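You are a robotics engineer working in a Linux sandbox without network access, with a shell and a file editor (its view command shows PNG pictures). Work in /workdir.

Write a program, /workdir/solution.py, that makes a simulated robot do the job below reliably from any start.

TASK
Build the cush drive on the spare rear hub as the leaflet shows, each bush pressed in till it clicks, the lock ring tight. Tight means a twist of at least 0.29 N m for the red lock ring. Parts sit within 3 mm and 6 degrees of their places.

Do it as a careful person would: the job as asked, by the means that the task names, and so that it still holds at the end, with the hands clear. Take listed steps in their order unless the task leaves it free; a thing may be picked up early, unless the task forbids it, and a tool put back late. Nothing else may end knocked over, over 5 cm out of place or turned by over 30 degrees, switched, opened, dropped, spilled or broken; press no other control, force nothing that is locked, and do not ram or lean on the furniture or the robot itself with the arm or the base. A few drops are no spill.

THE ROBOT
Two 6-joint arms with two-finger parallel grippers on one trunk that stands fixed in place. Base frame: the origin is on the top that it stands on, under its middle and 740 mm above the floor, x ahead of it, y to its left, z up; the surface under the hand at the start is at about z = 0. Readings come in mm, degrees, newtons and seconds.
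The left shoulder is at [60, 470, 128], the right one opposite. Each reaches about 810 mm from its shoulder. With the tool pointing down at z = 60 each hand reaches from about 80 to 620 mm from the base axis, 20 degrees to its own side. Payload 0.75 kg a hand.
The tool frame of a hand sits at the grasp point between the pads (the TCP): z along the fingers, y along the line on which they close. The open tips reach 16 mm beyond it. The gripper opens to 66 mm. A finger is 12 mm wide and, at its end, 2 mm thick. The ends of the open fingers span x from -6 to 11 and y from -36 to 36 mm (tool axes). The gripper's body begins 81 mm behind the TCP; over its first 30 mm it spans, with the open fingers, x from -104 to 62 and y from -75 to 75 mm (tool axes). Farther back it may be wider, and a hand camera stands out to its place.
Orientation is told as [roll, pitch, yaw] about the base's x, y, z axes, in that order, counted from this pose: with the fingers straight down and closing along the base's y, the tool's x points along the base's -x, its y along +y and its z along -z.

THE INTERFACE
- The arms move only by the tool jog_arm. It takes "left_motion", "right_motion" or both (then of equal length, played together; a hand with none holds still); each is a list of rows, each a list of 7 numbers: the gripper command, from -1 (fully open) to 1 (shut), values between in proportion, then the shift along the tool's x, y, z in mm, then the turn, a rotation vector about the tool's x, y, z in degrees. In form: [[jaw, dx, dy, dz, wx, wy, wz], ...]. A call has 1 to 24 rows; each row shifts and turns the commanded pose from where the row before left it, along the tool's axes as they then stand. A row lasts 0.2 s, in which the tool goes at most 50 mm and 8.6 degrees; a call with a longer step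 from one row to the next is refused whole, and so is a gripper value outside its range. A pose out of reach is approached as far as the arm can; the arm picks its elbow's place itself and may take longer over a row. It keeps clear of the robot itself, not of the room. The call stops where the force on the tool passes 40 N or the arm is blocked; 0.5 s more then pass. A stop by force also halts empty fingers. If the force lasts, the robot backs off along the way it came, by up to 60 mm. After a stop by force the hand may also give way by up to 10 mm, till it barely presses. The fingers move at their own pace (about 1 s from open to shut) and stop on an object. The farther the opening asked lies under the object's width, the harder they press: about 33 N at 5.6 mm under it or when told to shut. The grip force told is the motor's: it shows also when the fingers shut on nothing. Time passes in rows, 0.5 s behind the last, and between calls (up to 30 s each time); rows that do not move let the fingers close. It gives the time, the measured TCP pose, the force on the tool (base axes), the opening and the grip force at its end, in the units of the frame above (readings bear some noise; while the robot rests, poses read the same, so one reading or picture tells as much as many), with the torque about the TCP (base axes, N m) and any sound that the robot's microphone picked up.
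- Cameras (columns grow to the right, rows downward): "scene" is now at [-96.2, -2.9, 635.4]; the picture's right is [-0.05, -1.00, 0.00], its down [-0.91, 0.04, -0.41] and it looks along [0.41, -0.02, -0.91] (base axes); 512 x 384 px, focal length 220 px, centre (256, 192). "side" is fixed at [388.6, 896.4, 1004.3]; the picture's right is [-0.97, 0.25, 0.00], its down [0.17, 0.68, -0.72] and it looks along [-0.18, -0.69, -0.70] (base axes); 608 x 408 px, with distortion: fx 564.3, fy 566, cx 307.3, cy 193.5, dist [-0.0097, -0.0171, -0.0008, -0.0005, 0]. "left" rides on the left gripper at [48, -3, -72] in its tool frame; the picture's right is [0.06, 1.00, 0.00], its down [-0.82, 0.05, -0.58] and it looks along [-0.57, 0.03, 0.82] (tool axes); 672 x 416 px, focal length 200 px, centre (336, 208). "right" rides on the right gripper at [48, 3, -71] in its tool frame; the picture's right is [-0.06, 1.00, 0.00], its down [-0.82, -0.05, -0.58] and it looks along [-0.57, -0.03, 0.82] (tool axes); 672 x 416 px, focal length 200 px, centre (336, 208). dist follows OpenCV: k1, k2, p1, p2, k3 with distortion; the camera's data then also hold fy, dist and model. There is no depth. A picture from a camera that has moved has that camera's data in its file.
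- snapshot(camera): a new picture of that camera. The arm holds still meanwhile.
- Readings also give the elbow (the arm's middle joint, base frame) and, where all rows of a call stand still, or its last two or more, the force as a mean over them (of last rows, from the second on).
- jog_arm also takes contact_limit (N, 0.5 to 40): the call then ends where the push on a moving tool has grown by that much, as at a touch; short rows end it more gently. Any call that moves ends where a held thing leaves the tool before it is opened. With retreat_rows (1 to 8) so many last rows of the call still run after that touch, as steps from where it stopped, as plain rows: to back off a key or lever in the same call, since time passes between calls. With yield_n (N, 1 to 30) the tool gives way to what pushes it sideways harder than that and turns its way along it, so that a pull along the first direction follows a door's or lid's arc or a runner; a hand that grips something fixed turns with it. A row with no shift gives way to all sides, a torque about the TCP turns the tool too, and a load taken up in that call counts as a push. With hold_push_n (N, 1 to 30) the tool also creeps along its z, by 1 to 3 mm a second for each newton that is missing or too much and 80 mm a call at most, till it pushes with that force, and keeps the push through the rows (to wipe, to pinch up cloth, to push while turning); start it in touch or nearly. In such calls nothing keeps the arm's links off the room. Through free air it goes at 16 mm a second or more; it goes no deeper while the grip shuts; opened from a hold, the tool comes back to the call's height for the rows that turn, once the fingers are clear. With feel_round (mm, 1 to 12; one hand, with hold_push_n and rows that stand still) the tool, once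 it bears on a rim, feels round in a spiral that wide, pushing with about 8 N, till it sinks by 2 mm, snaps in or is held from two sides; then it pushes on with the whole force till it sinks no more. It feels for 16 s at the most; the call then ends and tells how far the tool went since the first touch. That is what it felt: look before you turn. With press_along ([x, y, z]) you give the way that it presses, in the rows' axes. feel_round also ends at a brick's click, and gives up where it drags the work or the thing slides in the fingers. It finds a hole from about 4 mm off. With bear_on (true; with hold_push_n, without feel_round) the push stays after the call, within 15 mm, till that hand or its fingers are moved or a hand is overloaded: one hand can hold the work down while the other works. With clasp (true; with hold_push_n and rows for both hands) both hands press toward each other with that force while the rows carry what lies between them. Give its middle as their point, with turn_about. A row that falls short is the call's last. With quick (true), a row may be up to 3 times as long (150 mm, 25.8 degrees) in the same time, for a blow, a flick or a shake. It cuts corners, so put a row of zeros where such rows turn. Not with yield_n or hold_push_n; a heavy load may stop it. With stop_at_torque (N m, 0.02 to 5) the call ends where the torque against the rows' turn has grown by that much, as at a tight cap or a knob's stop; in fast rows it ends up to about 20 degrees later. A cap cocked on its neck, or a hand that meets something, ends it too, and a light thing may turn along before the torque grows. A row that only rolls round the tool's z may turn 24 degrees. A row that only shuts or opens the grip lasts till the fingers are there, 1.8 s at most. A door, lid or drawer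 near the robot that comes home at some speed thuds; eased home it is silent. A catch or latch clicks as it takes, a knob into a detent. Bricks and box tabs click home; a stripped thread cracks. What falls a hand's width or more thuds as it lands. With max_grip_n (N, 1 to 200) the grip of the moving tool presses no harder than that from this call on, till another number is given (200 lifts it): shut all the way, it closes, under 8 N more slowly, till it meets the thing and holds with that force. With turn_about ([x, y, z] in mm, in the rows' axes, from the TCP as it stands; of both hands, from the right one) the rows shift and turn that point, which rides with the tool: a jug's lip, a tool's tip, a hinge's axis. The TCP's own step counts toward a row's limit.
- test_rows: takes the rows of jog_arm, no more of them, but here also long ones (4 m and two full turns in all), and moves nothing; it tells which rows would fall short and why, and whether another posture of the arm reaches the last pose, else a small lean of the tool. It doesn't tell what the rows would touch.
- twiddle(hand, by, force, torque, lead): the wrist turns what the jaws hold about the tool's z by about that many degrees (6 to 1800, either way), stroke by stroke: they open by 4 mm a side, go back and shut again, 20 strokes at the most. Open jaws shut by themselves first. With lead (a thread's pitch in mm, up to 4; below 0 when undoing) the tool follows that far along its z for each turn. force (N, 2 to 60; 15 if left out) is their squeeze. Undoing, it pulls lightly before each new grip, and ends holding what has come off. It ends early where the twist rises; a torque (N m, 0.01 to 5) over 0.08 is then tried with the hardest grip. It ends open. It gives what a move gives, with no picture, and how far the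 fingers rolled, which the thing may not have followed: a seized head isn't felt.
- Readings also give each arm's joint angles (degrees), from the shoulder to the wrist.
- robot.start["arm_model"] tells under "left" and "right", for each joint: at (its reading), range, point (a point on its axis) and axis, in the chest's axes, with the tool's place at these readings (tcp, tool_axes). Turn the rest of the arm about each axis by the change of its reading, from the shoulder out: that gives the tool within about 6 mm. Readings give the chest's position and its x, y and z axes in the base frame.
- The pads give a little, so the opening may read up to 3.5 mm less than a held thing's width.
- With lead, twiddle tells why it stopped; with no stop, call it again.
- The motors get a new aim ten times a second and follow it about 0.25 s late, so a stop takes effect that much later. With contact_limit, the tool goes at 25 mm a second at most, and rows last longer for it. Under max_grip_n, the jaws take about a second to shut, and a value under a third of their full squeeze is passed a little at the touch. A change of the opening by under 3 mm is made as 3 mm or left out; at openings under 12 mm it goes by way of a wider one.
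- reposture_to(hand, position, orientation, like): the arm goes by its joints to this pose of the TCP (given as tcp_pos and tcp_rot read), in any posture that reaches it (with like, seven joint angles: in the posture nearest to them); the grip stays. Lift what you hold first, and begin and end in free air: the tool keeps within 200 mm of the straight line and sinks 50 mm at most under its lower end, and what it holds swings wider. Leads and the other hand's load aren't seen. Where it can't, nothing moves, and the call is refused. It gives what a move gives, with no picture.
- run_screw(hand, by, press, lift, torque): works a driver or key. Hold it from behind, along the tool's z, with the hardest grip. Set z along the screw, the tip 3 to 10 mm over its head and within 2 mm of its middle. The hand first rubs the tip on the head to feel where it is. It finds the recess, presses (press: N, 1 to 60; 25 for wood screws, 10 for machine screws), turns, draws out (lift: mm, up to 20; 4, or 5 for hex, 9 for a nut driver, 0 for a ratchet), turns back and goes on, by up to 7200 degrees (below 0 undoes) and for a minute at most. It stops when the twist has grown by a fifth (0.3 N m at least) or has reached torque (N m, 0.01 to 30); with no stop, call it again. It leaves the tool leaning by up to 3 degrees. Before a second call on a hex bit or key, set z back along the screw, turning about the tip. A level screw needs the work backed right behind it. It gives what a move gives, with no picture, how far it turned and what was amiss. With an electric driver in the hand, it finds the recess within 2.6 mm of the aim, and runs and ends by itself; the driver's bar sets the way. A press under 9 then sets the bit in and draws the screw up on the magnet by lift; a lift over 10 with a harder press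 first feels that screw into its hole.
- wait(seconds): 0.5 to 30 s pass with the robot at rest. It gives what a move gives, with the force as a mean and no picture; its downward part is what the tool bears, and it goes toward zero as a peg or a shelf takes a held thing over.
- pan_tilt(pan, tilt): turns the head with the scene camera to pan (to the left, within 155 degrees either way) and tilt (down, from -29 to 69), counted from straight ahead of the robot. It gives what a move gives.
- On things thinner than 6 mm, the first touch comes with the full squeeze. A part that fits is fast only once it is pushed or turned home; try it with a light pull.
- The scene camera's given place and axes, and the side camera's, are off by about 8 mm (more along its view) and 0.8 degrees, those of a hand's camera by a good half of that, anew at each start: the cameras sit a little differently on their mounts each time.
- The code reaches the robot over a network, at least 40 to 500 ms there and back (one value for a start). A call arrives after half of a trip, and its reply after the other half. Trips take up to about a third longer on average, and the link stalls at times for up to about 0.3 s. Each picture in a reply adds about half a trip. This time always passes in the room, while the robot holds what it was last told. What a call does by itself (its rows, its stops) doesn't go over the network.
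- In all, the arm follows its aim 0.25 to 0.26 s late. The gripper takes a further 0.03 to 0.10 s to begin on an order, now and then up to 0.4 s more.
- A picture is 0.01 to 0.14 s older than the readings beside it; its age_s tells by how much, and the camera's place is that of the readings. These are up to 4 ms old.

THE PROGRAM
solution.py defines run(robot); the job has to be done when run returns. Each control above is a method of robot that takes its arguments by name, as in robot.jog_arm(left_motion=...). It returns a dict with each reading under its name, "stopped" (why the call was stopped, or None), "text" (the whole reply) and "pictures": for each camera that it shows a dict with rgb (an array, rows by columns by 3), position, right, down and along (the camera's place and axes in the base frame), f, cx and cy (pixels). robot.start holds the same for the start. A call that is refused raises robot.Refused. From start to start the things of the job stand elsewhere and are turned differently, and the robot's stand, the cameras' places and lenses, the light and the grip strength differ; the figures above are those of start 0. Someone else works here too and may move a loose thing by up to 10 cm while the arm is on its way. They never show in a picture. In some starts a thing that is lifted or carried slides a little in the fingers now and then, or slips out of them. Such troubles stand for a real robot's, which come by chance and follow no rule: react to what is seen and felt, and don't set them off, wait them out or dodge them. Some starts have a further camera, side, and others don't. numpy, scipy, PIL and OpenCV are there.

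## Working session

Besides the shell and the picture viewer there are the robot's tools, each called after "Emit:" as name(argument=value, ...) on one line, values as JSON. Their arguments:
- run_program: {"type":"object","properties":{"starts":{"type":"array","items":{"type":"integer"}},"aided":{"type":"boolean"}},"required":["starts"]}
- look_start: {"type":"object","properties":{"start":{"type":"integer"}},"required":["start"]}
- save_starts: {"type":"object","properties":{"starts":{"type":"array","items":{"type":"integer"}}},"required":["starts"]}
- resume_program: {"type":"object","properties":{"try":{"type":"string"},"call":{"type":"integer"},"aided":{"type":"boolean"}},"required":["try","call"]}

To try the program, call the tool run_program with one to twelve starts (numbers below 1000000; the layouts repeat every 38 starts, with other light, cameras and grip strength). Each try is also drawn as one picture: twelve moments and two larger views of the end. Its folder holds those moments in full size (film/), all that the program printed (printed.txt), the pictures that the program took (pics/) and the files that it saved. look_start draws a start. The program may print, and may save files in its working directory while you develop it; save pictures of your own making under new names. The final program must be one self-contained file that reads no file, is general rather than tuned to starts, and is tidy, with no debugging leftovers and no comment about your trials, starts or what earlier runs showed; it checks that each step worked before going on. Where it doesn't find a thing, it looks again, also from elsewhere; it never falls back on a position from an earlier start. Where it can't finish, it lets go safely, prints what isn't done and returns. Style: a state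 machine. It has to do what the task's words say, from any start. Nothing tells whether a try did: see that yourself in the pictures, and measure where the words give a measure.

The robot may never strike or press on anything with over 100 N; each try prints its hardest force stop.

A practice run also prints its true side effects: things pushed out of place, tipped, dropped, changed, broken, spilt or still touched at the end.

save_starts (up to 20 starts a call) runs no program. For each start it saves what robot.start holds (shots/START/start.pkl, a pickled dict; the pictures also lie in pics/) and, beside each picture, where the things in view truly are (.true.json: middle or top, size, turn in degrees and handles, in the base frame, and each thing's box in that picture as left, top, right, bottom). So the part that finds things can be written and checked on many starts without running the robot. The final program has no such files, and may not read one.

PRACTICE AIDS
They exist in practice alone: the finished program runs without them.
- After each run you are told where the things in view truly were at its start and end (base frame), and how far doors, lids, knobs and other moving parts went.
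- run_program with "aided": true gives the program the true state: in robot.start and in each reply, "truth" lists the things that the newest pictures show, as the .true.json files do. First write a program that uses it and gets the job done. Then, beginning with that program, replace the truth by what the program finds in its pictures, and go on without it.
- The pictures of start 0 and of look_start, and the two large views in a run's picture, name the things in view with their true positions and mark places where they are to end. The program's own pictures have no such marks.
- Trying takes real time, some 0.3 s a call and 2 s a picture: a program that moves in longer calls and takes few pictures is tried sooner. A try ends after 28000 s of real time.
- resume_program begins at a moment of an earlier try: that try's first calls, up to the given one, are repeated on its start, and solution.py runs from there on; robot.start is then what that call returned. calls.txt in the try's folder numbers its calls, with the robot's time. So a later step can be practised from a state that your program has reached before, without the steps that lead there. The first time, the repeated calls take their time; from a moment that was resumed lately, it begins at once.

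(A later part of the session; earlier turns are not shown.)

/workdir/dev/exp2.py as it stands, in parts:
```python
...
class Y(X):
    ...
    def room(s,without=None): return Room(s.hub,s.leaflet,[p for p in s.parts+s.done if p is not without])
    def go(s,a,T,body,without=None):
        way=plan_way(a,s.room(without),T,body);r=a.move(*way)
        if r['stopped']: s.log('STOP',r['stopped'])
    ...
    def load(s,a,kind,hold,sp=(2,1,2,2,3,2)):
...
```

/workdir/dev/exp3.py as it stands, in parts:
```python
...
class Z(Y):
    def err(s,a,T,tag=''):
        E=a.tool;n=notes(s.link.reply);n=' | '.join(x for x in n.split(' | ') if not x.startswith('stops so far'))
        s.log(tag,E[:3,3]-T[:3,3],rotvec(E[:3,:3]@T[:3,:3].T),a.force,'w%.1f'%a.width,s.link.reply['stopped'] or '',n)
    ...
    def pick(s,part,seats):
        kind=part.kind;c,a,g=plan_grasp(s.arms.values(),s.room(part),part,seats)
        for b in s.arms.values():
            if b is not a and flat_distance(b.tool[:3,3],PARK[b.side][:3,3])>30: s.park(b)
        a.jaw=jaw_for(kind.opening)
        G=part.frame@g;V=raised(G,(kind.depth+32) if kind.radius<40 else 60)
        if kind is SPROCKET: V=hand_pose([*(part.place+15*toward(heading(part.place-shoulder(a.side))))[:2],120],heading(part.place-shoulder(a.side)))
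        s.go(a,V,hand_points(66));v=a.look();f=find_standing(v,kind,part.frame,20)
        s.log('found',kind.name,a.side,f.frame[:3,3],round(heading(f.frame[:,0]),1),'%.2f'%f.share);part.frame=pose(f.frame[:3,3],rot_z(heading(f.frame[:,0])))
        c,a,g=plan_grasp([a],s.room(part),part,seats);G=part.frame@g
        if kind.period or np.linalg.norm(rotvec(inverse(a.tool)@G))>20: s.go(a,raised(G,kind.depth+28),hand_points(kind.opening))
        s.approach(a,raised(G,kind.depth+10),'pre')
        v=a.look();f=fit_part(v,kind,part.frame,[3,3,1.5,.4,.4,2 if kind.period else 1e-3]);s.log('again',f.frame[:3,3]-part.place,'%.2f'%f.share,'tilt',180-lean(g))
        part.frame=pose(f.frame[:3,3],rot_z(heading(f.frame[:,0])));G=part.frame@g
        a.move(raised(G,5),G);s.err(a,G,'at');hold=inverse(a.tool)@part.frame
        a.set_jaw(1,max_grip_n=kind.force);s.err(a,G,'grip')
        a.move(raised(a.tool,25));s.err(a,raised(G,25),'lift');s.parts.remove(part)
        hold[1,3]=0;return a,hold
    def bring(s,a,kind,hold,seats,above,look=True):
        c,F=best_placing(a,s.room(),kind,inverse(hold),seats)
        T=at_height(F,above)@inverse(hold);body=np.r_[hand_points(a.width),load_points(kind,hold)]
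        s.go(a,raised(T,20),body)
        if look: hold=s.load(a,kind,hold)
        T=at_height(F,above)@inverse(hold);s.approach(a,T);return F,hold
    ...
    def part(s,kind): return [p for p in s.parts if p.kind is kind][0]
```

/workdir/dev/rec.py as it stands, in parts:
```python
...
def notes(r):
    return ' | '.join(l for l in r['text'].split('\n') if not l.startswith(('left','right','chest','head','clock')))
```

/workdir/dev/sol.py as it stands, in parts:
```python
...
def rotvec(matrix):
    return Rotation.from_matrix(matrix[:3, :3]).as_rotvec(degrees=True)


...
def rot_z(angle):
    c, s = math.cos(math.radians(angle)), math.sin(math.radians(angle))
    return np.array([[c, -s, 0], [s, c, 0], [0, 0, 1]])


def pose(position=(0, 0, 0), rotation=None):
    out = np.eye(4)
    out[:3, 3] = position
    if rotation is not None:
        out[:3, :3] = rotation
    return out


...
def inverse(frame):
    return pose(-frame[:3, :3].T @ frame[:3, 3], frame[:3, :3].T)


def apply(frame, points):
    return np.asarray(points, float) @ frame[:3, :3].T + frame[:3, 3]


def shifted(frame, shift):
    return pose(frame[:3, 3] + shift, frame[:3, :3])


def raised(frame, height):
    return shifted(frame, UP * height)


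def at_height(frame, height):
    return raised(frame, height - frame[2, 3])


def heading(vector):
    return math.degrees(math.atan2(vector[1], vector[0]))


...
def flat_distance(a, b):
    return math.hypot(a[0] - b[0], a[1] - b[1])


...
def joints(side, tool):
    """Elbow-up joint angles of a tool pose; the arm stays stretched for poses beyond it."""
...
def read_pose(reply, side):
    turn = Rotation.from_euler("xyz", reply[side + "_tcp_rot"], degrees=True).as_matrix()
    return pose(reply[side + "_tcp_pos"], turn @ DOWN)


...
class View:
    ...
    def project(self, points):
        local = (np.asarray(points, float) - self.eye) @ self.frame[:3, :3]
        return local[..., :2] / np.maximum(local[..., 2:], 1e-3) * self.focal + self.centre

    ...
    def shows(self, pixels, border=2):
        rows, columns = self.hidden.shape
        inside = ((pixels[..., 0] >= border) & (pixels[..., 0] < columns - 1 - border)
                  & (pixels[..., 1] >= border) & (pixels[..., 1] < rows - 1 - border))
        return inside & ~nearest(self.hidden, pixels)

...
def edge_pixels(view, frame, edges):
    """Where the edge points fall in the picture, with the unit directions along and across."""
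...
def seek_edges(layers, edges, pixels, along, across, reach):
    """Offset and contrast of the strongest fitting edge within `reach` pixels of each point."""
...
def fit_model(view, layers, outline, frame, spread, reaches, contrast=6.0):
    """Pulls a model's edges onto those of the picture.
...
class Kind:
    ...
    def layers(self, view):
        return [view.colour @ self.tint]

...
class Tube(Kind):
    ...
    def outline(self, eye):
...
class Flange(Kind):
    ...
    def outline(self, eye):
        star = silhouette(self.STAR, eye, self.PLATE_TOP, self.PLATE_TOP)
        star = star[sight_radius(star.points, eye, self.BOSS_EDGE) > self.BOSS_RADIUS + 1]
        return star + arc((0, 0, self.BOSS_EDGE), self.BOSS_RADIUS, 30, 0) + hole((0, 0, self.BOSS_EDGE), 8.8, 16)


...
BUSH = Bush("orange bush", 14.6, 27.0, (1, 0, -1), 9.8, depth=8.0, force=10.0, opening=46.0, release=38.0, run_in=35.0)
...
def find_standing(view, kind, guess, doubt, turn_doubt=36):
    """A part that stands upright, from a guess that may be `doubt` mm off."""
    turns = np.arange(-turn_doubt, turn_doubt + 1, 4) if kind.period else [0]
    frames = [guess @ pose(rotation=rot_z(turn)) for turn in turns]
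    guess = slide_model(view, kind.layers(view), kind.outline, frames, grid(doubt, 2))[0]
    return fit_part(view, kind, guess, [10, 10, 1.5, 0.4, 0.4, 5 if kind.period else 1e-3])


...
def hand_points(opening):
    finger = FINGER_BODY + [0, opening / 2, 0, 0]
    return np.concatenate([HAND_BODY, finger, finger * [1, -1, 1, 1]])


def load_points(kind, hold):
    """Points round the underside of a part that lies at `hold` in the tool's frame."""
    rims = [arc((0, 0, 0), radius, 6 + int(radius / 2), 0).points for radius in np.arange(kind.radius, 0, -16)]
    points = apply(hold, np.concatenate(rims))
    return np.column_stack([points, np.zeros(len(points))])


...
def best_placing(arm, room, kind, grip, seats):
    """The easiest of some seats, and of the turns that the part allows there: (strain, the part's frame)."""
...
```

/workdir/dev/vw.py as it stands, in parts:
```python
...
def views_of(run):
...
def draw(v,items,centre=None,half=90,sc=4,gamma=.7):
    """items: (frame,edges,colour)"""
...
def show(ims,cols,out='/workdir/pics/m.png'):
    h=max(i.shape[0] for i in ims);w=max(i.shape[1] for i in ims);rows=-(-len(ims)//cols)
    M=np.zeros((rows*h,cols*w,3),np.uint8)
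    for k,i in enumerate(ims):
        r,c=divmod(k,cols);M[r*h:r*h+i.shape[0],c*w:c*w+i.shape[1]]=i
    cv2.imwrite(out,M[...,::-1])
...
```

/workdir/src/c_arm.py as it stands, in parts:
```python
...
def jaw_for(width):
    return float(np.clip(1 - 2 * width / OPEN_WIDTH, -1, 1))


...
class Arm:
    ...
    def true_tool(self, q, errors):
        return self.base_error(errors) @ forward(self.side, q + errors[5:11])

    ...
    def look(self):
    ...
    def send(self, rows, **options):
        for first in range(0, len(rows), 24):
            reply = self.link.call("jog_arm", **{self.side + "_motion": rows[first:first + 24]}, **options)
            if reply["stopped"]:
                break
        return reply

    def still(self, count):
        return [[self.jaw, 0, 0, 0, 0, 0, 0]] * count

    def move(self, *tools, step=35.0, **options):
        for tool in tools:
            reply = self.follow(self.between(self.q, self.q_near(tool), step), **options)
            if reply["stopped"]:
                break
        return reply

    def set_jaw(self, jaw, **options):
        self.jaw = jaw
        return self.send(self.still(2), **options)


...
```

```bash
cd /workdir; cat runs/014_start24/log.txt | sed 's/  */ /g' | cut -c1-150 | tail -n +15
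```

```text
[58] left 0 trim [ 0.03 -1.14] [ 0.12 -0.25] z 85.6 dq [0. 0. 0. 0. 0. 0.]
[59] left 0 trim [-1.06 -0.41] [0.28 0.03] z 85.6 dq [-0.2 -0.2 0.36 0.3 -0.6 -0.09]
[60] left 0 trim [-1.19 -0.06] [0.26 0.12] z 85.6 dq [-0. -0.01 0.01 0.02 -0.1 -0. ]
[61] left 0 trim [0.58 0.82] [-0.22 0.11] z 85.8 dq [-0.01 -0. -0.03 0.51 0.04 -0.02]
[62] left 0 trim [0.49 0.19] [-0.13 -0.01] z 85.3 dq [-0.03 -0.04 0.16 -0.02 -0.02 0.08]
[63] left 0 trim [-0.54 -0.57] [ 0.18 -0.06] z 85.8 dq [ 0. -0.01 -0.07 -0.31 0.11 -0.1 ]
[64] left 0 trim [-0.44 -0.47] [ 0.15 -0.05] z 85.8 dq [ 0.01 0.02 -0.03 -0. 0.02 0.11]
[65] left 0 trim [-0.54 -0.47] [ 0.17 -0.04] z 85.8 dq [-0.01 0.01 -0.02 0. 0.01 -0.01]
[67] dip 80 [0.47 0.42] z 79.5 dq [-0.1 0.34 0.59 0.54 -0.61 -0.07]
[68] dip 74 [0.68 0.49] z 77.5 dq [-0. 0.21 0.01 0.06 0. 0.01]
[69] dip 70 [0.41 0.39] z 69.5 dq [ 0.01 0.92 -0.14 -0.09 0.12 -0.06]
[77] left 1 trim [-0.98 -1.17] [ 0.35 -0.14] z 86.3 dq [0. 0. 0. 0. 0. 0.]
[78] left 1 trim [-0.98 -1.17] [ 0.35 -0.14] z 86.3 dq [0. 0. 0. 0. 0. 0.]
[79] left 1 trim [0.75 0.04] [-0.17 -0.07] z 86.5 dq [ 0.01 0. -0.04 0.5 -0.02 0.03]
[80] left 1 trim [0.75 0.04] [-0.17 -0.08] z 86.6 dq [ 0. -0. -0.01 0. 0.02 -0. ]
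[81] left 1 trim [0.05 0.97] [-0.12 0.2 ] z 86.3 dq [-0.03 0.05 -0.03 0.01 -0.25 -0.02]
[82] left 1 trim [-1.02 0.37] [0.18 0.2 ] z 86.4 dq [ 0.01 -0.06 0.09 -0.32 -0.09 0.06]
[83] left 1 trim [-1.02 0.37] [0.18 0.2 ] z 86.4 dq [0. 0. 0. 0. 0. 0.]
[84] left 1 trim [0.26 0.56] [-0.12 0.09] z 86.4 dq [-0. -0.04 0.05 0.31 0.05 0.04]
[86] dip 80 [ 1.1 -1.22] z 76.7 dq [ 0.05 1.17 -0.04 -0.13 0.52 0.06]
[87] dip 74 [ 1.29 -1.09] z 70.2 dq [ 0.03 0.81 -0.06 0. 0.06 0.04]
[88] dip 70 [ 0.68 -0.23] z 67.7 dq [-0.06 0.3 -0.01 0.09 -0.24 -0.06]
[94] left 2 trim [0.66 0.01] [-0.15 -0.06] z 87.5 dq [0. 0. 0. 0. 0. 0.]
[95] left 2 trim [0.03 0.79] [-0.08 0.18] z 88.0 dq [ 0.01 -0.05 -0. -0.1 -0.23 -0.06]
[96] left 2 trim [-0.55 0.58] [0.08 0.18] z 88.0 dq [-0.01 -0.05 0.07 -0.13 -0.08 0.02]
[97] left 2 trim [-0.7 -1.19] [ 0.27 -0.21] z 87.2 dq [-0.08 -0.13 0.36 -0.03 -0.01 -0.07]
[98] left 2 trim [-0.7 -1.19] [ 0.27 -0.21] z 87.2 dq [0. 0. 0. 0. 0. 0.]
[99] left 2 trim [ 0.23 -0.95] [ 0.03 -0.24] z 87.4 dq [-0.02 -0.11 0.14 0.29 -0.13 0.02]
[100] left 2 trim [ 0.37 -0.89] [-0.01 -0.24] z 87.4 dq [ 0. 0.08 -0.13 0.03 0.14 -0.01]
[101] left 2 trim [0.66 1.41] [-0.28 0.26] z 87.4 dq [-0.03 -0.03 0.07 0.34 -0.57 0.02]
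[103] dip 80 [-0.01 0.73] z 79.4 dq [ 0.03 0.95 0.01 -0.28 0.09 -0. ]
[104] dip 74 [-0.26 0.64] z 73.4 dq [-0.05 0.72 -0.01 0.04 0.01 -0.06]
[105] dip 70 [-0.01 0.57] z 69.4 dq [ 0.04 0.5 -0.03 -0.03 0.07 0.04]
[111] left 3 trim [ 0.38 -0.08] [-0.08 -0.05] z 89.5 dq [0. 0. 0. 0. 0. 0.]
[112] dip 80 [0.71 0.54] z 78.6 dq [ 0.03 1.1 0.16 0.06 -0.27 -0.21]
[113] dip 74 [0.61 0.59] z 73.7 dq [ 0.02 0.53 0.02 -0.07 -0.04 0.06]
[114] dip 70 [0.58 0.46] z 69.3 dq [-0.02 0.47 0.01 0.03 0.01 0. ]
[123] right 0 trim [0.13 0.66] [ 0.05 -0.16] z 89.4 dq [0. 0. 0. 0. 0. 0.]
[124] right 0 trim [0.21 0.81] [ 0.05 -0.2 ] z 89.5 dq [-0.01 -0.15 0.24 0.02 -0.19 -0.01]
[125] right 0 trim [0.21 0.81] [ 0.05 -0.2 ] z 89.5 dq [0. 0. 0. 0. 0. 0.]
[126] right 0 trim [0.21 0.81] [ 0.05 -0.2 ] z 89.6 dq [ 0. -0. -0.02 -0. 0.02 0. ]
[127] right 0 trim [-1.44 -1.25] [0.16 0.44] z 89.7 dq [-0.14 0.07 -0.12 0.2 -0.52 -0.15]
[128] right 0 trim [-0.03 0.21] [ 0.03 -0.04] z 88.5 dq [-0.01 -0.16 0.52 0.14 -0.02 -0.12]
[129] dip 80 [-0.02 0.63] z 77.3 dq [ 0. 1.33 -0.21 -0.05 0.3 -0.01]
[130] dip 74 [-0.21 0.56] z 71.0 dq [-0.03 0.44 0.45 0.03 -0.48 -0.04]
[131] dip 70 [-0.38 0.42] z 70.5 dq [ 0.03 0.03 0.04 -0.1 -0.09 0.04]
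[138] right 1 trim [0.52 0.57] [-0.06 -0.18] z 93.0 dq [0. 0. 0. 0. 0. 0.]
[139] right 1 trim [0.21 0.67] [ 0.02 -0.17] z 93.0 dq [-0.03 0.01 -0.02 -0. 0.01 -0.03]
[140] right 1 trim [-0.77 -0.92] [0.08 0.28] z 93.2 dq [-0.05 -0.07 0.11 0.05 -0.54 -0.15]
[141] right 1 trim [-0.29 0.22] [ 0.09 -0.02] z 92.9 dq [ 0.01 -0.32 0.64 -0.03 -0.23 0.01]
[142] dip 80 [-0.44 0.49] z 76.9 dq [-0.06 1.67 -0.04 0.09 0.08 -0.05]
[143] dip 74 [-0.76 -0.21] z 70.9 dq [-0.04 0.96 -0.63 0.1 0.33 -0.12]
[144] dip 70 [-1.84 -0.48] z 67.9 dq [-0.02 0.34 -0.05 -0.16 -0.13 -0.03]
[150] right 2 trim [0.43 0.24] [-0.08 -0.09] z 92.0 dq [0. 0. 0. 0. 0. 0.]
[151] right 2 trim [-0.78 -0.72] [0.12 0.23] z 92.4 dq [-0.07 -0.18 0.26 -0.04 -0.57 -0.07]
[152] right 2 trim [-0.67 -0.49] [0.12 0.17] z 92.1 dq [-0. 0.04 -0. 0.01 0.07 -0. ]
[153] right 2 trim [ 0.54 -0.68] [-0.18 0.11] z 91.9 dq [-0.05 -0.09 0.2 0.4 -0.14 -0.07]
[154] right 2 trim [0.88 0.64] [-0.15 -0.22] z 91.1 dq [-0.02 -0.04 0.2 0.03 0.14 -0.03]
[155] right 2 trim [-0.29 1.2 ] [ 0.16 -0.25] z 91.1 dq [-0.01 -0.01 0.02 -0.3 0.02 0.01]
[156] right 2 trim [-0.29 1.3 ] [ 0.17 -0.28] z 91.1 dq [-0. -0.02 0.04 -0. -0.02 -0. ]
[157] right 2 trim [0.19 1.24] [ 0.06 -0.3 ] z 91.1 dq [ 0. 0.07 -0.12 0.11 0.14 -0. ]
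[159] dip 80 [-0.54 -2.22] z 78.4 dq [-0.11 1.43 -0.06 0.35 -0.79 -0.05]
[160] dip 74 [-0.9 -2.8] z 71.5 dq [ 0.01 0.67 0.15 -0.06 -0.31 -0. ]
[161] dip 70 [-0.77 -2.69] z 65.2 dq [-0.02 0.66 0.04 0.06 -0.01 -0.03]
[167] right 3 trim [-0.28 0.08] [0.07 0.01] z 91.4 dq [0. 0. 0. 0. 0. 0.]
[168] dip 80 [-0.01 -0.97] z 76.9 dq [ 0.15 1.7 0.1 -0.16 -0.33 0.16]
[169] dip 74 [-0.28 -1.79] z 69.1 dq [-0.01 0.86 0.14 0.04 -0.36 -0.04]
[170] dip 70 [-0.32 -1.7 ] z 66.7 dq [-0.02 0.3 -0.01 0.02 0.02 -0.03]
[176] right 4 trim [-0.05 0.34] [ 0.05 -0.07] z 89.5 dq [0. 0. 0. 0. 0. 0.]
[177] dip 80 [0.59 0.07] z 76.2 dq [ 0.07 1.49 0.19 0.04 -0.21 0.07]
[178] dip 74 [0.49 0.09] z 72.0 dq [-0.01 0.46 0.06 -0. -0.08 -0. ]
[179] dip 70 [ 0.49 -0.16] z 67.9 dq [ 0.04 0.57 -0.13 -0.05 0.09 0.06]
```

```bash
cd /workdir/dev; cat > t26.py <<'P'
from vw import *
np.set_printoptions(suppress=True,precision=2,linewidth=200)
V,hub,C=views_of('013')
C=[c for c in C if c[0]!='cal']
ims=[]
for pre,grip,n in ((60,63,68),(87,90,97),(118,121,128),(149,152,159),(180,183,190)):
    v=V[pre];t=min([t for t in v.truth if 'bush' in t['name']],key=lambda t:flat_distance(t['centre'],v.tool[:3,3]))
    f=find_standing(v,BUSH,pose([*t['centre'][:2],0]),12);a=v.arm
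    tool=a.true_tool(joints(a.side,read_pose(C[grip][2],a.side)),a.errors)
    hold=inverse(tool)@pose(f.frame[:3,3],rot_z(heading(-tool[:,0])));y0=hold[1,3];hold[1,3]=0
    v=V[n];print('prior',hold[:3,3],'y0 %.1f'%y0,'table',f.frame[2,3].round(2),'w',v.w)
    res=[]
    for sx in (1,1.02,1.04,1.06,1.08):
      for sy in (.86,.88,.9,.92,.94,.96,.98,1):
        sc=np.array([sx,sy,1])
        def ol(eye):
            e=BUSH.outline(eye/sc);e.points=e.points*sc;return e
        g=fit_model(v,BUSH.layers(v),ol,v.tool@hold,[2,.7,.2,.7,3,1e-3],(6,4,2,2))
        e=ol(apply(inverse(g.frame),v.eye));e=e[v.shows(v.project(apply(g.frame,e.points)))]
        px,al,ac=edge_pixels(v,g.frame,e);o,st=seek_edges(BUSH.layers(v),e,px,al,ac,2)
        res.append((np.minimum(np.abs(o),1).mean(),sx,sy,g,e))
    res.sort(key=lambda r:r[0])
    for r in res[:2]:
        new=inverse(v.tool)@r[3].frame;print('   %.2f'%r[0],r[1:3],new[:3,3]-hold[:3,3],rotvec(new[:3,:3]@hold[:3,:3].T),'%.2f'%r[3].share)
    ims.append(draw(v,[(res[0][3].frame,res[0][4],(0,255,0))],res[0][3].frame[:3,3]+[0,0,14],half=55,sc=4))
ims.append(draw(V[111],[],apply(hub,[0,0,0])*0+[283,38,85],half=55,sc=4))
show(ims,3)
P
export OMP_NUM_THREADS=1; python3 t26.py
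```

```text
prior [ 1.27  0.   32.28] y0 0.1 table -0.66 w 26.7
   0.23 (1, 0.94) [0.47 0.09 0.05] [ 0.18  0.83 -0.  ] 0.95
   0.30 (1, 0.96) [0.34 0.13 0.19] [ 0.14  0.78 -0.  ] 0.88
prior [ 2.56  0.   34.39] y0 -0.8 table -0.55 w 26.7
   0.20 (1, 0.96) [ 0.45 -0.08  0.16] [0.27 0.82 0.  ] 0.98
   0.21 (1, 0.94) [ 0.63 -0.08 -0.  ] [0.26 1.   0.  ] 1.00
prior [ 1.62  0.   33.19] y0 1.4 table -0.17 w 27.7
   0.20 (1, 0.94) [ 0.49  0.17 -0.03] [-0.04  1.13 -0.  ] 0.99
   0.24 (1, 0.96) [0.35 0.17 0.18] [ 0.04  1.07 -0.  ] 0.99
prior [ 1.78  0.   33.33] y0 -0.5 table -1.15 w 27.1
   0.25 (1.02, 0.96) [-0.13  0.08  0.04] [-0.11  0.55 -0.  ] 0.86
   0.26 (1, 0.96) [ 0.16  0.13 -0.02] [-0.17  0.78 -0.  ] 0.94
prior [ 2.66  0.   31.71] y0 -1.0 table -0.04 w 26.1
   0.39 (1, 0.96) [-0.52  0.19  0.05] [-0.27  0.24  0.  ] 0.81
   0.41 (1.04, 0.96) [-1.06  0.13 -0.02] [-0.3  -0.16 -0.  ] 0.77
```

View /workdir/pics/m.png

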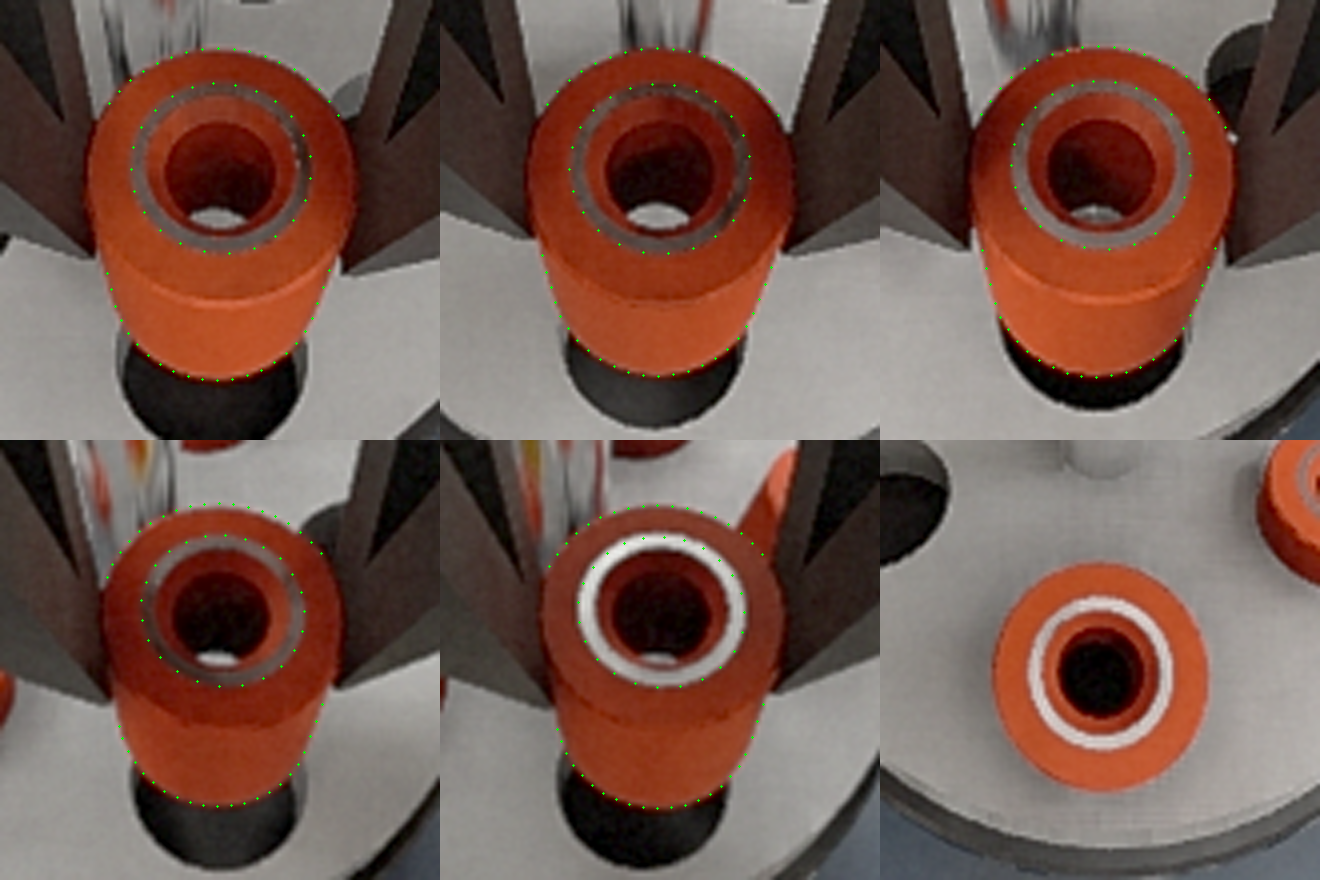

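```bash
cd /workdir; python3 - <<'P'
s=open('dev/exp3.py').read()
s=s.replace('''hold=inverse(a.tool)@part.frame
        a.set_jaw(1,max_grip_n=kind.force);s.err(a,G,'grip')
''','''
        a.set_jaw(1,max_grip_n=kind.force);s.err(a,G,'grip');hold=inverse(a.tool)@part.frame
''')
s=s.replace('''    def bring(''','''    def load(s,a,kind,hold,sp=(2,1,.5,2,3,2),quiet=False):
        v=a.look();al=pose(rotation=rot_z(heading(inverse(hold)[:,0]*[1,1,0,0]))) if not kind.period else np.eye(4)
        h=hold@al;ol=kind.outline
        if kind is BUSH:
            sc=np.array([1,min(1,(a.width+1)/29.2),1])
            def ol(eye):
                e=BUSH.outline(eye/sc);e.points=e.points*sc;return e
        spread=list(sp)
        if not kind.period: spread=[2,.7,.3,.7,3,1e-3] if sp[2]<1 else [4,.7,2,1,10,1e-3]
        f=fit_model(v,kind.layers(v),ol,v.tool@h,spread,(8,5,3,2,2));new=inverse(v.tool)@f.frame@inverse(al)
        s.log('load',new[:3,3],'moved',new[:3,3]-hold[:3,3],rotvec(new[:3,:3]@hold[:3,:3].T),'share %.2f'%f.share,f.count,'w',a.width);return new
    def bring(''')
open('dev/exp3.py','w').write(s)
P
cat > solution.py <<'P'
import sys; sys.path.insert(0,'/workdir/dev')
from exp3 import *
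def run(robot):
    robot=Rec(robot,('009',52))
    x=Z(robot);x.end()
    p=min([p for p in x.parts if p.kind is BUSH],key=lambda p:flat_distance(p.place,(230,144)));home=p.frame
    seat=min(x.pockets,key=lambda f:flat_distance(f[:3,3],(226,25)));hold=None
    def put(a,hold):
        F=pose(home[:3,3],rot_z(heading((a.tool@hold)[:,0])));T=F@inverse(hold)
        x.go(a,raised(T,25),hand_points(30));a.move(raised(T,1));a.set_jaw(jaw_for(46),max_grip_n=200);a.move(raised(T,30))
        p.frame=home;x.parts.append(p)
    for force in (6,12,20,200):
        BUSH.force=force
        for off in [(0,0),(1.5,0),(-1.5,0),(0,1.5),(0,-1.5),(2.5,0),(-2.5,0),(0,2.5),(0,-2.5)]:
            if hold is None:
                a,hold=x.pick(p,[seat]);c,F=best_placing(a,x.room(),BUSH,inverse(hold),[seat])
                x.go(a,at_height(F,104)@inverse(hold),np.r_[hand_points(30),load_points(BUSH,hold)]);hold=x.load(a,BUSH,hold)
            ax=(F@inverse(hold))[:3,:2];G=shifted(F,ax@off);out=[]
            for z in (92,84,80,76,72,68):
                a.move(at_height(G,z)@inverse(hold),touching=z<80);b=(a.tool@hold)[:3,3]
                out.append('z%.0f(%.1f %.1f)F%.0f'%(b[2],*((b-F[:3,3])*[1,1,0])@ax,a.force[2]))
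            w=a.width;new=x.load(a,BUSH,hold,(1,1,2));tl=rotvec(new[:3,:3]@hold[:3,:3].T)
            x.log('TRY',force,off,*out[1:],'w',w,'piv %.1f'%tl[1],'truez',[(t['centre'][2],t['tilt']) for t in robot.last['truth'] if 'bush' in t['name'] and t['centre'][2]>40])
            a.move(at_height(G,106)@inverse(hold));new=x.load(a,BUSH,new,(1,1,2))
            if abs(rotvec(new[:3,:3]@hold[:3,:3].T)[1])>2 or np.linalg.norm(new[:3,3]-hold[:3,3])>1.5 or off==(0,-2.5):
                put(a,new);hold=None
P
```

```text
(no output)
```

Emit:
resume_program(try="009_start24", call=52, aided=true)

```text
start 24: the program ran to its end; ended at 1000 s after 822 calls; force stops 0; side effects: none; picture: runs/015_start24/film.png
truly, at the start (base frame, mm): blue inner spacer middle [323.0, 353.0, 6.0], turned 27.0 degrees; five-pin drive flange middle [379.0, 153.0, 24.0], turned 116.0 degrees; quick-change sprocket middle [354.0, -251.0, 23.0], turned -90.0 degrees; black axle collar middle [440.0, -24.0, 10.0], turned 146.0 degrees; orange cush bush middle [158.0, 11.0, 14.0], turned 116.0 degrees; orange cush bush middle [230.0, 144.0, 14.0], turned 137.0 degrees; orange cush bush middle [66.0, 111.0, 14.0], turned 143.0 degrees; orange cush bush middle [94.0, 51.0, 14.0], turned -37.0 degrees; orange cush bush middle [110.0, 164.0, 14.0], turned 68.0 degrees; red lock ring middle [94.0, -73.0, 7.0], turned -46.0 degrees; awning hub grease tin middle [477.0, -506.0, 34.0], turned -94.0 degrees; steel drip pan middle [422.0, -497.0, 10.0], turned -94.0 degrees; awning contact spray can middle [597.0, -509.0, 107.0], turned -94.0 degrees; black sprocket rest middle [354.0, -251.0, 10.0], turned -100.0 degrees; cush drive leaflet middle [613.0, 71.0,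 133.0], turned -93.0 degrees; steel drip pan middle [489.0, 461.0, 10.0], turned -94.0 degrees
truly, at the end (base frame, mm): blue inner spacer middle [323.0, 353.0, 6.0], turned 27.0 degrees; five-pin drive flange middle [379.0, 153.0, 24.0], turned 116.0 degrees; quick-change sprocket middle [354.0, -251.0, 23.0], turned -90.0 degrees; black axle collar middle [440.0, -24.0, 10.0], turned 146.0 degrees; orange cush bush middle [158.0, 11.0, 14.0], turned 116.0 degrees; orange cush bush middle [226.0, 143.0, 14.0], turned -123.0 degrees; orange cush bush middle [66.0, 111.0, 14.0], turned 143.0 degrees; orange cush bush middle [94.0, 51.0, 14.0], turned -37.0 degrees; orange cush bush middle [110.0, 164.0, 14.0], turned 68.0 degrees; red lock ring middle [94.0, -73.0, 7.0], turned -46.0 degrees; steel drip pan middle [422.0, -497.0, 10.0], turned -94.0 degrees; black sprocket rest middle [354.0, -251.0, 10.0], turned -100.0 degrees; awning hub grease tin middle [477.0, -506.0, 34.0], turned -94.0 degrees; awning contact spray can middle [597.0, -509.0, 107.0], turned -94.0 degrees; cush drive leaflet middle [613.0, 71.0, 133.0], turned -93.0 degrees; steel drip pan middle [489.0, 461.0, 10.0], turned -94.0 degrees
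```

```bash
cd /workdir; cat runs/015_start24/log.txt | sed 's/  */ /g' | grep -E 'TRY' | cut -c1-190
```

```text
[75] TRY 6 (0, 0) z85(1.2 -0.0)F0 z81(1.6 -0.3)F2 z74(0.3 -0.7)F1 z72(-0.4 -0.2)F4 z70(-0.6 -0.2)F4 w 27.4 piv -1.3 truez [(85.0, 0)]
[84] TRY 6 (1.5, 0) z84(1.6 -0.9)F3 z80(1.7 -0.6)F0 z78(0.9 -0.2)F-0 z77(0.7 -1.1)F5 z69(-0.1 0.2)F2 w 27.4 piv -0.1 truez [(83.0, 2)]
[93] TRY 6 (-1.5, 0) z83(-1.4 -0.4)F3 z80(-1.6 -0.2)F3 z76(-1.5 -0.0)F4 z74(-1.5 0.1)F9 z71(-1.9 0.2)F10 w 26.7 piv -5.4 truez [(91.0, 7)]
[123] TRY 6 (0, 1.5) z84(-0.6 2.0)F2 z80(0.0 1.4)F3 z77(-0.5 0.9)F8 z74(-0.0 0.9)F7 z70(-0.2 1.1)F7 w 28.7 piv -11.3 truez [(89.0, 13)]
[153] TRY 6 (0, -1.5) z84(-0.0 -1.5)F-0 z79(0.1 -1.2)F2 z74(0.5 -1.3)F8 z73(-0.0 -1.2)F6 z70(0.2 -1.1)F7 w 27.1 piv -7.5 truez [(89.0, 8)]
[186] TRY 6 (2.5, 0) z84(2.9 0.2)F4 z80(2.5 -0.1)F2 z74(0.1 0.2)F7 z72(1.6 -0.4)F8 z69(0.5 -0.3)F7 w 28.7 piv 21.6 truez [(88.0, 20)]
[216] TRY 6 (-2.5, 0) z84(-2.9 0.4)F3 z79(-3.0 -0.8)F2 z77(-3.6 -0.8)F2 z77(-3.7 -0.7)F2 z74(-4.3 -0.3)F9 w 26.7 piv -2.6 truez [(91.0, 4)]
[246] TRY 6 (0, 2.5) z85(-0.1 2.7)F1 z80(-0.2 2.0)F3 z77(-0.8 2.0)F6 z75(-0.9 1.7)F7 z72(-2.0 2.2)F8 w 28.7 piv 1.1 truez [(91.0, 1)]
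[276] TRY 6 (0, -2.5) z88(-1.3 -2.8)F1 z77(-1.3 -3.4)F5 z76(-1.5 -3.1)F1 z76(-1.3 -2.7)F3 z72(-1.5 -2.7)F6 w 26.7 piv 0.9 truez [(91.0, 1)]
[306] TRY 12 (0, 0) z86(0.1 0.1)F3 z80(-0.6 -0.1)F2 z77(-0.5 -0.1)F4 z76(-0.2 -0.2)F10 z73(1.0 -0.1)F10 w 27.7 piv -7.1 truez [(89.0, 8)]
[339] TRY 12 (1.5, 0) z84(2.5 0.3)F0 z79(2.0 0.4)F-1 z76(1.2 -0.9)F3 z73(0.7 1.2)F3 z71(0.4 -0.3)F2 w 26.4 piv -2.4 truez [(84.0, 1)]
[372] TRY 12 (-1.5, 0) z84(-1.6 0.2)F2 z79(-1.5 0.4)F3 z77(-1.8 0.2)F7 z76(-1.7 0.1)F11 z74(-0.9 0.1)F10 w 27.7 piv -5.6 truez [(90.0, 7)]
[402] TRY 12 (0, 1.5) z86(0.1 0.5)F-0 z81(-0.5 0.7)F2 z78(-0.5 1.4)F7 z76(0.1 0.7)F11 z73(-0.3 0.4)F12 w 26.1 piv -8.8 truez [(90.0, 10)]
[435] TRY 12 (0, -1.5) z86(0.2 -1.4)F-0 z77(0.5 -2.0)F1 z76(0.7 -1.3)F-1 z73(0.0 -0.8)F1 z69(-0.3 -0.8)F3 w 27.7 piv -1.5 truez [(83.0, 0)]
[444] TRY 12 (2.5, 0) z83(2.2 1.0)F2 z80(1.9 0.1)F4 z78(1.4 -0.8)F3 z75(0.8 -0.6)F3 z73(1.3 0.1)F2 w 27.7 piv -1.6 truez [(88.0, 1)]
[453] TRY 12 (-2.5, 0) z85(-1.8 1.1)F2 z79(-1.8 -0.3)F3 z77(-2.7 -0.3)F5 z71(-1.9 -0.5)F8 z70(-1.8 -0.3)F8 w 27.7 piv -12.3 truez [(90.0, 13)]
[483] TRY 12 (0, 2.5) z85(-0.6 2.2)F0 z78(-0.0 2.7)F2 z76(-0.6 2.1)F9 z74(-1.0 2.0)F10 z71(-1.4 1.9)F11 w 26.4 piv -0.9 truez [(91.0, 4)]
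[513] TRY 12 (0, -2.5) z84(0.4 -4.4)F3 z79(0.1 -2.9)F3 z77(-0.7 -2.7)F9 z76(-0.9 -2.7)F11 z73(-2.0 -2.9)F10 w 27.7 piv 0.6 truez [(91.0, 2)]
[543] TRY 20 (0, 0) z85(-0.6 -0.3)F3 z78(0.3 0.4)F2 z77(-0.3 0.0)F2 z74(-0.4 -0.8)F4 z68(-0.7 1.0)F3 w 24.4 piv -6.7 truez [(82.0, 5)]
[573] TRY 20 (1.5, 0) z84(2.0 0.6)F-1 z81(1.8 1.0)F2 z76(1.2 -0.2)F3 z72(1.2 -0.7)F2 z67(1.3 -0.9)F2 w 26.1 piv -5.4 truez [(81.0, 1)]
[582] TRY 20 (-1.5, 0) z83(-1.3 -1.0)F3 z79(-1.1 0.2)F3 z77(-1.3 0.4)F5 z77(-1.3 0.3)F16 z76(-1.8 0.4)F17 w 29.0 piv -1.3 truez [(91.0, 3)]
[591] TRY 20 (0, 1.5) z83(-0.5 0.8)F2 z79(-1.4 2.1)F3 z76(-0.7 2.4)F9 z76(-1.3 2.1)F15 z75(-1.4 1.7)F11 w 29.0 piv 0.5 truez [(91.0, 2)]
[600] TRY 20 (0, -1.5) z83(0.7 -0.9)F3 z80(0.3 -1.1)F3 z75(0.1 -1.1)F8 z70(1.2 -0.0)F3 z70(1.2 -0.0)F1 w 28.7 piv -6.9 truez [(86.0, 6)]
[630] TRY 20 (2.5, 0) z84(2.0 0.3)F2 z80(2.2 0.3)F3 z77(1.9 -0.2)F6 z76(0.3 0.2)F7 z73(-2.5 0.4)F11 w 25.7 piv 12.5 truez [(88.0, 11)]
[660] TRY 20 (-2.5, 0) z85(-1.9 1.5)F1 z80(-2.0 0.5)F2 z77(-2.6 -0.4)F9 z75(-2.4 -0.2)F14 z74(-3.1 0.3)F11 w 24.8 piv -5.5 truez [(91.0, 7)]
[690] TRY 20 (0, 2.5) z85(-0.4 3.2)F3 z80(-0.3 2.0)F3 z77(-0.3 2.2)F8 z75(0.6 1.3)F14 z73(1.3 1.3)F13 w 26.4 piv -9.5 truez [(89.0, 11)]
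[720] TRY 20 (0, -2.5) z84(0.6 -1.8)F3 z80(-0.4 -2.6)F2 z78(-0.3 -2.9)F8 z77(-0.5 -2.6)F16 z77(-0.7 -2.6)F19 w 24.4 piv 0.4 truez [(91.0, 2)]
[750] TRY 200 (0, 0) z85(-0.2 -0.1)F-0 z79(0.6 -0.8)F2 z76(0.2 -0.9)F3 z72(-0.2 -0.9)F2 z71(-0.3 -0.8)F3 w 24.1 piv -0.2 truez [(85.0, 1)]
[759] TRY 200 (1.5, 0) z84(2.3 -0.2)F2 z80(0.3 0.3)F2 z77(1.0 0.3)F2 z76(0.8 0.5)F3 z70(0.7 -0.5)F3 w 24.1 piv -3.6 truez [(83.0, 1)]
[768] TRY 200 (-1.5, 0) z84(-1.1 -1.2)F3 z80(-1.3 -0.0)F2 z77(-1.9 0.2)F4 z77(-2.1 0.0)F15 z77(-2.5 -0.0)F20 w 24.1 piv -0.2 truez [(91.0, 2)]
[777] TRY 200 (0, 1.5) z83(-0.7 1.2)F3 z81(0.0 1.1)F2 z76(0.1 1.1)F6 z73(0.4 1.2)F3 z69(0.4 1.1)F2 w 24.1 piv -4.0 truez [(83.0, 2)]
[786] TRY 200 (0, -1.5) z83(0.0 -1.3)F4 z80(0.1 -1.2)F2 z76(0.1 -1.1)F9 z75(0.8 -0.6)F16 z72(2.9 0.3)F17 w 23.8 piv -12.8 truez [(88.0, 13)]
[818] TRY 200 (2.5, 0) z86(2.2 -0.3)F0 z80(2.6 -0.3)F2 z77(2.4 -0.4)F8 z75(-0.4 0.2)F10 z74(-2.3 0.0)F12 w 24.1 piv 12.4 truez [(89.0, 10)]
[848] TRY 200 (-2.5, 0) z82(-1.9 0.1)F3 z79(-2.1 0.3)F3 z78(-2.7 0.0)F15 z78(-3.1 -0.1)F19 z78(-3.6 -0.2)F21 w 22.8 piv -0.1 truez [(91.0, 2)]
[857] TRY 200 (0, 2.5) z83(2.1 1.9)F3 z80(0.8 3.0)F2 z78(-0.0 2.8)F7 z78(-0.5 2.4)F18 z77(-0.9 2.5)F21 w 22.8 piv -0.3 truez [(91.0, 2)]
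[866] TRY 200 (0, -2.5) z83(0.1 -2.2)F3 z79(0.1 -2.8)F2 z78(0.4 -3.0)F13 z77(0.2 -2.8)F14 z77(0.1 -2.5)F21 w 22.8 piv -0.5 truez [(91.0, 2)]
```

```bash
cd /workdir; cat > solution.py <<'P'
import sys; sys.path.insert(0,'/workdir/dev')
from exp3 import *
def run(robot):
    robot=Rec(robot,('009',52))
    x=Z(robot);x.end()
    p=min([p for p in x.parts if p.kind is BUSH],key=lambda p:flat_distance(p.place,(230,144)));home=p.frame
    seat=min(x.pockets,key=lambda f:flat_distance(f[:3,3],(226,25)));hold=None
    def put(a,hold):
        F=pose(home[:3,3],rot_z(heading((a.tool@hold)[:,0])));T=F@inverse(hold)
        x.go(a,raised(T,25),hand_points(30));a.move(raised(T,1));a.set_jaw(jaw_for(46),max_grip_n=200);a.move(raised(T,30))
        p.frame=home;x.parts.append(p)
    for force,push,wide in ((200,8,4),(200,4,4)):
        BUSH.force=force
        for off in [(0,0),(2,0),(-1.2,0),(0,1.5),(0,-1.5),(3,0),(-2.2,0),(0,2.5),(0,-2.5)]:
            if hold is None:
                a,hold=x.pick(p,[seat]);c,F=best_placing(a,x.room(),BUSH,inverse(hold),[seat])
                x.go(a,at_height(F,104)@inverse(hold),np.r_[hand_points(30),load_points(BUSH,hold)]);hold=x.load(a,BUSH,hold)
            ax=(F@inverse(hold))[:3,:2];G=shifted(F,ax@off);out=[]
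            def note():
                b=(a.tool@hold)[:3,3];out.append('z%.0f(%.1f %.1f)F%.0f'%(b[2],*((b-F[:3,3])*[1,1,0])@ax,a.force[2]))
            for z in (92,81): a.move(at_height(G,z)@inverse(hold))
            note();t0=x.link.reply['clock']
            r=a.send(a.still(4),hold_push_n=push,feel_round=wide,press_along=[float(k) for k in a.tool[:3,:3].T@-UP]);note();txt=notes(r)
            a.aim=a.q
            w=a.width;new=x.load(a,BUSH,hold,(1,1,2));tl=rotvec(new[:3,:3]@hold[:3,:3].T)
            x.log('TRY',force,push,off,*out,'w',w,'piv %.1f'%tl[1],[(t['centre'][2],t['tilt']) for t in robot.last['truth'] if 'bush' in t['name'] and t['centre'][2]>40],'%.0fs'%(r['clock']-t0),txt)
            for k in range(2): a.move(at_height(G,106)@inverse(hold))
            new=x.load(a,BUSH,new,(1,1,2))
            if abs(rotvec(new[:3,:3]@hold[:3,:3].T)[1])>2 or np.linalg.norm(new[:3,3]-hold[:3,3])>1.5:
                put(a,new);hold=None
P
```

```text
(no output)
```

Emit:
resume_program(try="009_start24", call=52, aided=true)

```text
start 24: the program ran to its end; ended at 675 s after 386 calls; force stops 0; side effects: cd bush2 is still touched; picture: runs/016_start24/film.png
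truly, at the start (base frame, mm): blue inner spacer middle [323.0, 353.0, 6.0], turned 27.0 degrees; five-pin drive flange middle [379.0, 153.0, 24.0], turned 116.0 degrees; quick-change sprocket middle [354.0, -251.0, 23.0], turned -90.0 degrees; black axle collar middle [440.0, -24.0, 10.0], turned 146.0 degrees; orange cush bush middle [158.0, 11.0, 14.0], turned 116.0 degrees; orange cush bush middle [230.0, 144.0, 14.0], turned 137.0 degrees; orange cush bush middle [66.0, 111.0, 14.0], turned 143.0 degrees; orange cush bush middle [94.0, 51.0, 14.0], turned -37.0 degrees; orange cush bush middle [110.0, 164.0, 14.0], turned 68.0 degrees; red lock ring middle [94.0, -73.0, 7.0], turned -46.0 degrees; awning hub grease tin middle [477.0, -506.0, 34.0], turned -94.0 degrees; steel drip pan middle [422.0, -497.0, 10.0], turned -94.0 degrees; awning contact spray can middle [597.0, -509.0, 107.0], turned -94.0 degrees; black sprocket rest middle [354.0, -251.0, 10.0], turned -100.0 degrees; cush drive leaflet middle [613.0, 71.0, 133.0], turned -93.0 degrees; steel drip pan middle [489.0, 461.0, 10.0], turned -94.0 degrees
truly, at the end (base frame, mm): blue inner spacer middle [323.0, 353.0, 6.0], turned 27.0 degrees; five-pin drive flange middle [379.0, 153.0, 24.0], turned 116.0 degrees; quick-change sprocket middle [354.0, -251.0, 23.0], turned -90.0 degrees; black axle collar middle [440.0, -24.0, 10.0], turned 146.0 degrees; orange cush bush middle [158.0, 11.0, 14.0], turned 116.0 degrees; orange cush bush middle [222.0, 21.0, 123.0], turned -16.0 degrees; orange cush bush middle [66.0, 111.0, 14.0], turned 143.0 degrees; orange cush bush middle [94.0, 51.0, 14.0], turned -37.0 degrees; orange cush bush middle [110.0, 164.0, 14.0], turned 68.0 degrees; red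 lock ring middle [94.0, -73.0, 7.0], turned -46.0 degrees; steel drip pan middle [422.0, -497.0, 10.0], turned -94.0 degrees; black sprocket rest middle [354.0, -251.0, 10.0], turned -100.0 degrees; awning hub grease tin middle [477.0, -506.0, 34.0], turned -94.0 degrees; awning contact spray can middle [597.0, -509.0, 107.0], turned -94.0 degrees; cush drive leaflet middle [613.0, 71.0, 133.0], turned -93.0 degrees
```

```bash
cd /workdir; cat runs/016_start24/log.txt | sed 's/  */ /g' | grep -E 'TRY' | cut -c1-330
```

```text
[72] TRY 200 8 (0, 0) z81(1.1 2.1)F2 z62(0.5 0.1)F7 w 26.7 piv 5.0 [(76.0, 0)] 3s the left tool went since the first touch: [-0.2, -0.3, -1.0] | heard: snap | stopped in row 4 (left hand): it sank and bears again, or is held from two sides; the commanded pose is now the measured one
[100] TRY 200 8 (2, 0) z81(2.1 0.4)F3 z61(0.2 -0.2)F7 w 28.7 piv -7.0 [(76.0, 0)] 3s the left tool went since the first touch: [0.1, -0.6, -0.8] | heard: snap | stopped in row 4 (left hand): it sank and bears again, or is held from two sides; the commanded pose is now the measured one
[107] TRY 200 8 (-1.2, 0) z82(-1.5 -0.7)F3 z66(1.3 0.1)F4 w 26.7 piv -9.7 [(84.0, 9)] 18s the left tool went since the first touch: [-1.5, 2.9, -10.9] | stopped in row 4 (left hand): it sank and bears again, or is held from two sides; the commanded pose is now the measured one
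[135] TRY 200 8 (0, 1.5) z81(1.0 2.3)F2 z61(-0.0 -0.3)F7 w 28.7 piv -6.7 [(76.0, 0)] 3s the left tool went since the first touch: [-0.3, -0.5, -0.8] | heard: snap | stopped in row 4 (left hand): it sank and bears again, or is held from two sides; the commanded pose is now the measured one
[142] TRY 200 8 (0, -1.5) z80(-0.5 -1.3)F3 z65(-2.1 -0.3)F4 w 28.7 piv 2.2 [(81.0, 6)] 8s the left tool went since the first touch: [1.0, -0.9, -11.1] | stopped in row 4 (left hand): it sank and bears again, or is held from two sides; the commanded pose is now the measured one
[170] TRY 200 8 (3, 0) z80(3.0 0.2)F2 z73(-2.9 -0.9)F4 w 22.8 piv 18.3 [(88.0, 17)] 17s the left tool went since the first touch: [1.7, -4.0, -4.7]
[198] TRY 200 8 (-2.2, 0) z79(-1.2 -0.0)F3 z70(0.4 0.0)F7 w 23.8 piv -16.2 [(89.0, 19)] 15s the left tool went since the first touch: [-1.7, 1.7, -6.5] | stopped in row 4 (left hand): it sank and bears again, or is held from two sides; the commanded pose is now the measured one
[228] TRY 200 8 (0, 2.5) z80(-0.8 2.7)F2 z71(3.2 -0.3)F5 w 23.1 piv -15.9 [(88.0, 23)] 7s the left tool went since the first touch: [-4.5, 1.4, -6.0] | stopped in row 4 (left hand): it sank and bears again, or is held from two sides; the commanded pose is now the measured one
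[258] TRY 200 8 (0, -2.5) z81(0.1 -1.6)F3 z62(-0.8 -0.1)F7 w 28.4 piv -5.5 [(77.0, 1)] 5s the left tool went since the first touch: [1.9, -0.3, -14.3] | stopped in row 4 (left hand): it sank and bears again, or is held from two sides; the commanded pose is now the measured one
[265] TRY 200 4 (0, 0) z81(0.5 -0.7)F3 z62(-1.3 -0.3)F5 w 28.1 piv -1.9 [(77.0, 5)] 9s the left tool went since the first touch: [2.2, -1.3, -15.0] | stopped in row 4 (left hand): it sank and bears again, or is held from two sides; the commanded pose is now the measured one
[293] TRY 200 4 (2, 0) z84(1.6 -1.0)F1 z61(-0.8 -0.4)F5 w 28.7 piv -5.3 [(76.0, 0)] 9s the left tool went since the first touch: [0.2, 0.4, -1.0] | heard: snap | stopped in row 4 (left hand): it sank and bears again, or is held from two sides; the commanded pose is now the measured one
[327] TRY 200 4 (-1.2, 0) z81(-0.9 0.0)F1 z63(0.8 -0.1)F7 w 26.7 piv -8.1 [(77.0, 2)] 8s the left tool went since the first touch: [-0.8, 1.3, -14.8] | stopped in row 4 (left hand): it sank and bears again, or is held from two sides; the commanded pose is now the measured one
[334] TRY 200 4 (0, 1.5) z82(1.0 1.7)F3 z65(2.3 0.1)F-4 w 26.7 piv -10.1 [(80.0, 5)] 18s the left tool went since the first touch: [-2.2, 0.5, -12.2] | stopped in row 4 (left hand): it sank and bears again, or is held from two sides; the commanded pose is now the measured one
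[362] TRY 200 4 (0, -1.5) z81(-0.3 -1.2)F3 z61(0.3 0.0)F4 w 28.7 piv -7.6 [(76.0, 0)] 6s the left tool went since the first touch: [0.7, 1.4, -15.7] | heard: snap | stopped in row 4 (left hand): it sank and bears again, or is held from two sides; the commanded pose is now the measured one
[369] TRY 200 4 (3, 0) z80(3.2 -0.2)F2 z71(-6.6 -0.7)F2 w 28.4 piv 13.3 [(87.0, 20)] 12s the left tool went since the first touch: [4.4, -6.5, -5.4] | stopped in row 4 (left hand): it sank and bears again, or is held from two sides; the commanded pose is now the measured one
[397] TRY 200 4 (-2.2, 0) z82(-2.5 0.3)F3 z76(-5.2 0.4)F12 w 22.8 piv -8.1 [(91.0, 9)] 18s the left tool went since the first touch: [1.1, -2.2, -1.1]
[428] TRY 200 4 (0, 2.5) z81(-0.8 3.1)F3 z62(0.8 -0.3)F5 w 28.7 piv -8.6 [(77.0, 3)] 9s the left tool went since the first touch: [-3.4, -0.1, -14.6] | stopped in row 4 (left hand): it sank and bears again, or is held from two sides; the commanded pose is now the measured one
[435] TRY 200 4 (0, -2.5) z81(-0.5 -1.3)F3 z61(0.7 -0.1)F8 w 28.7 piv -7.2 [(77.0, 1)] 11s the left tool went since the first touch: [-0.6, 2.0, -14.9] | stopped in row 4 (left hand): it sank and bears again, or is held from two sides; the commanded pose is now the measured one
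```

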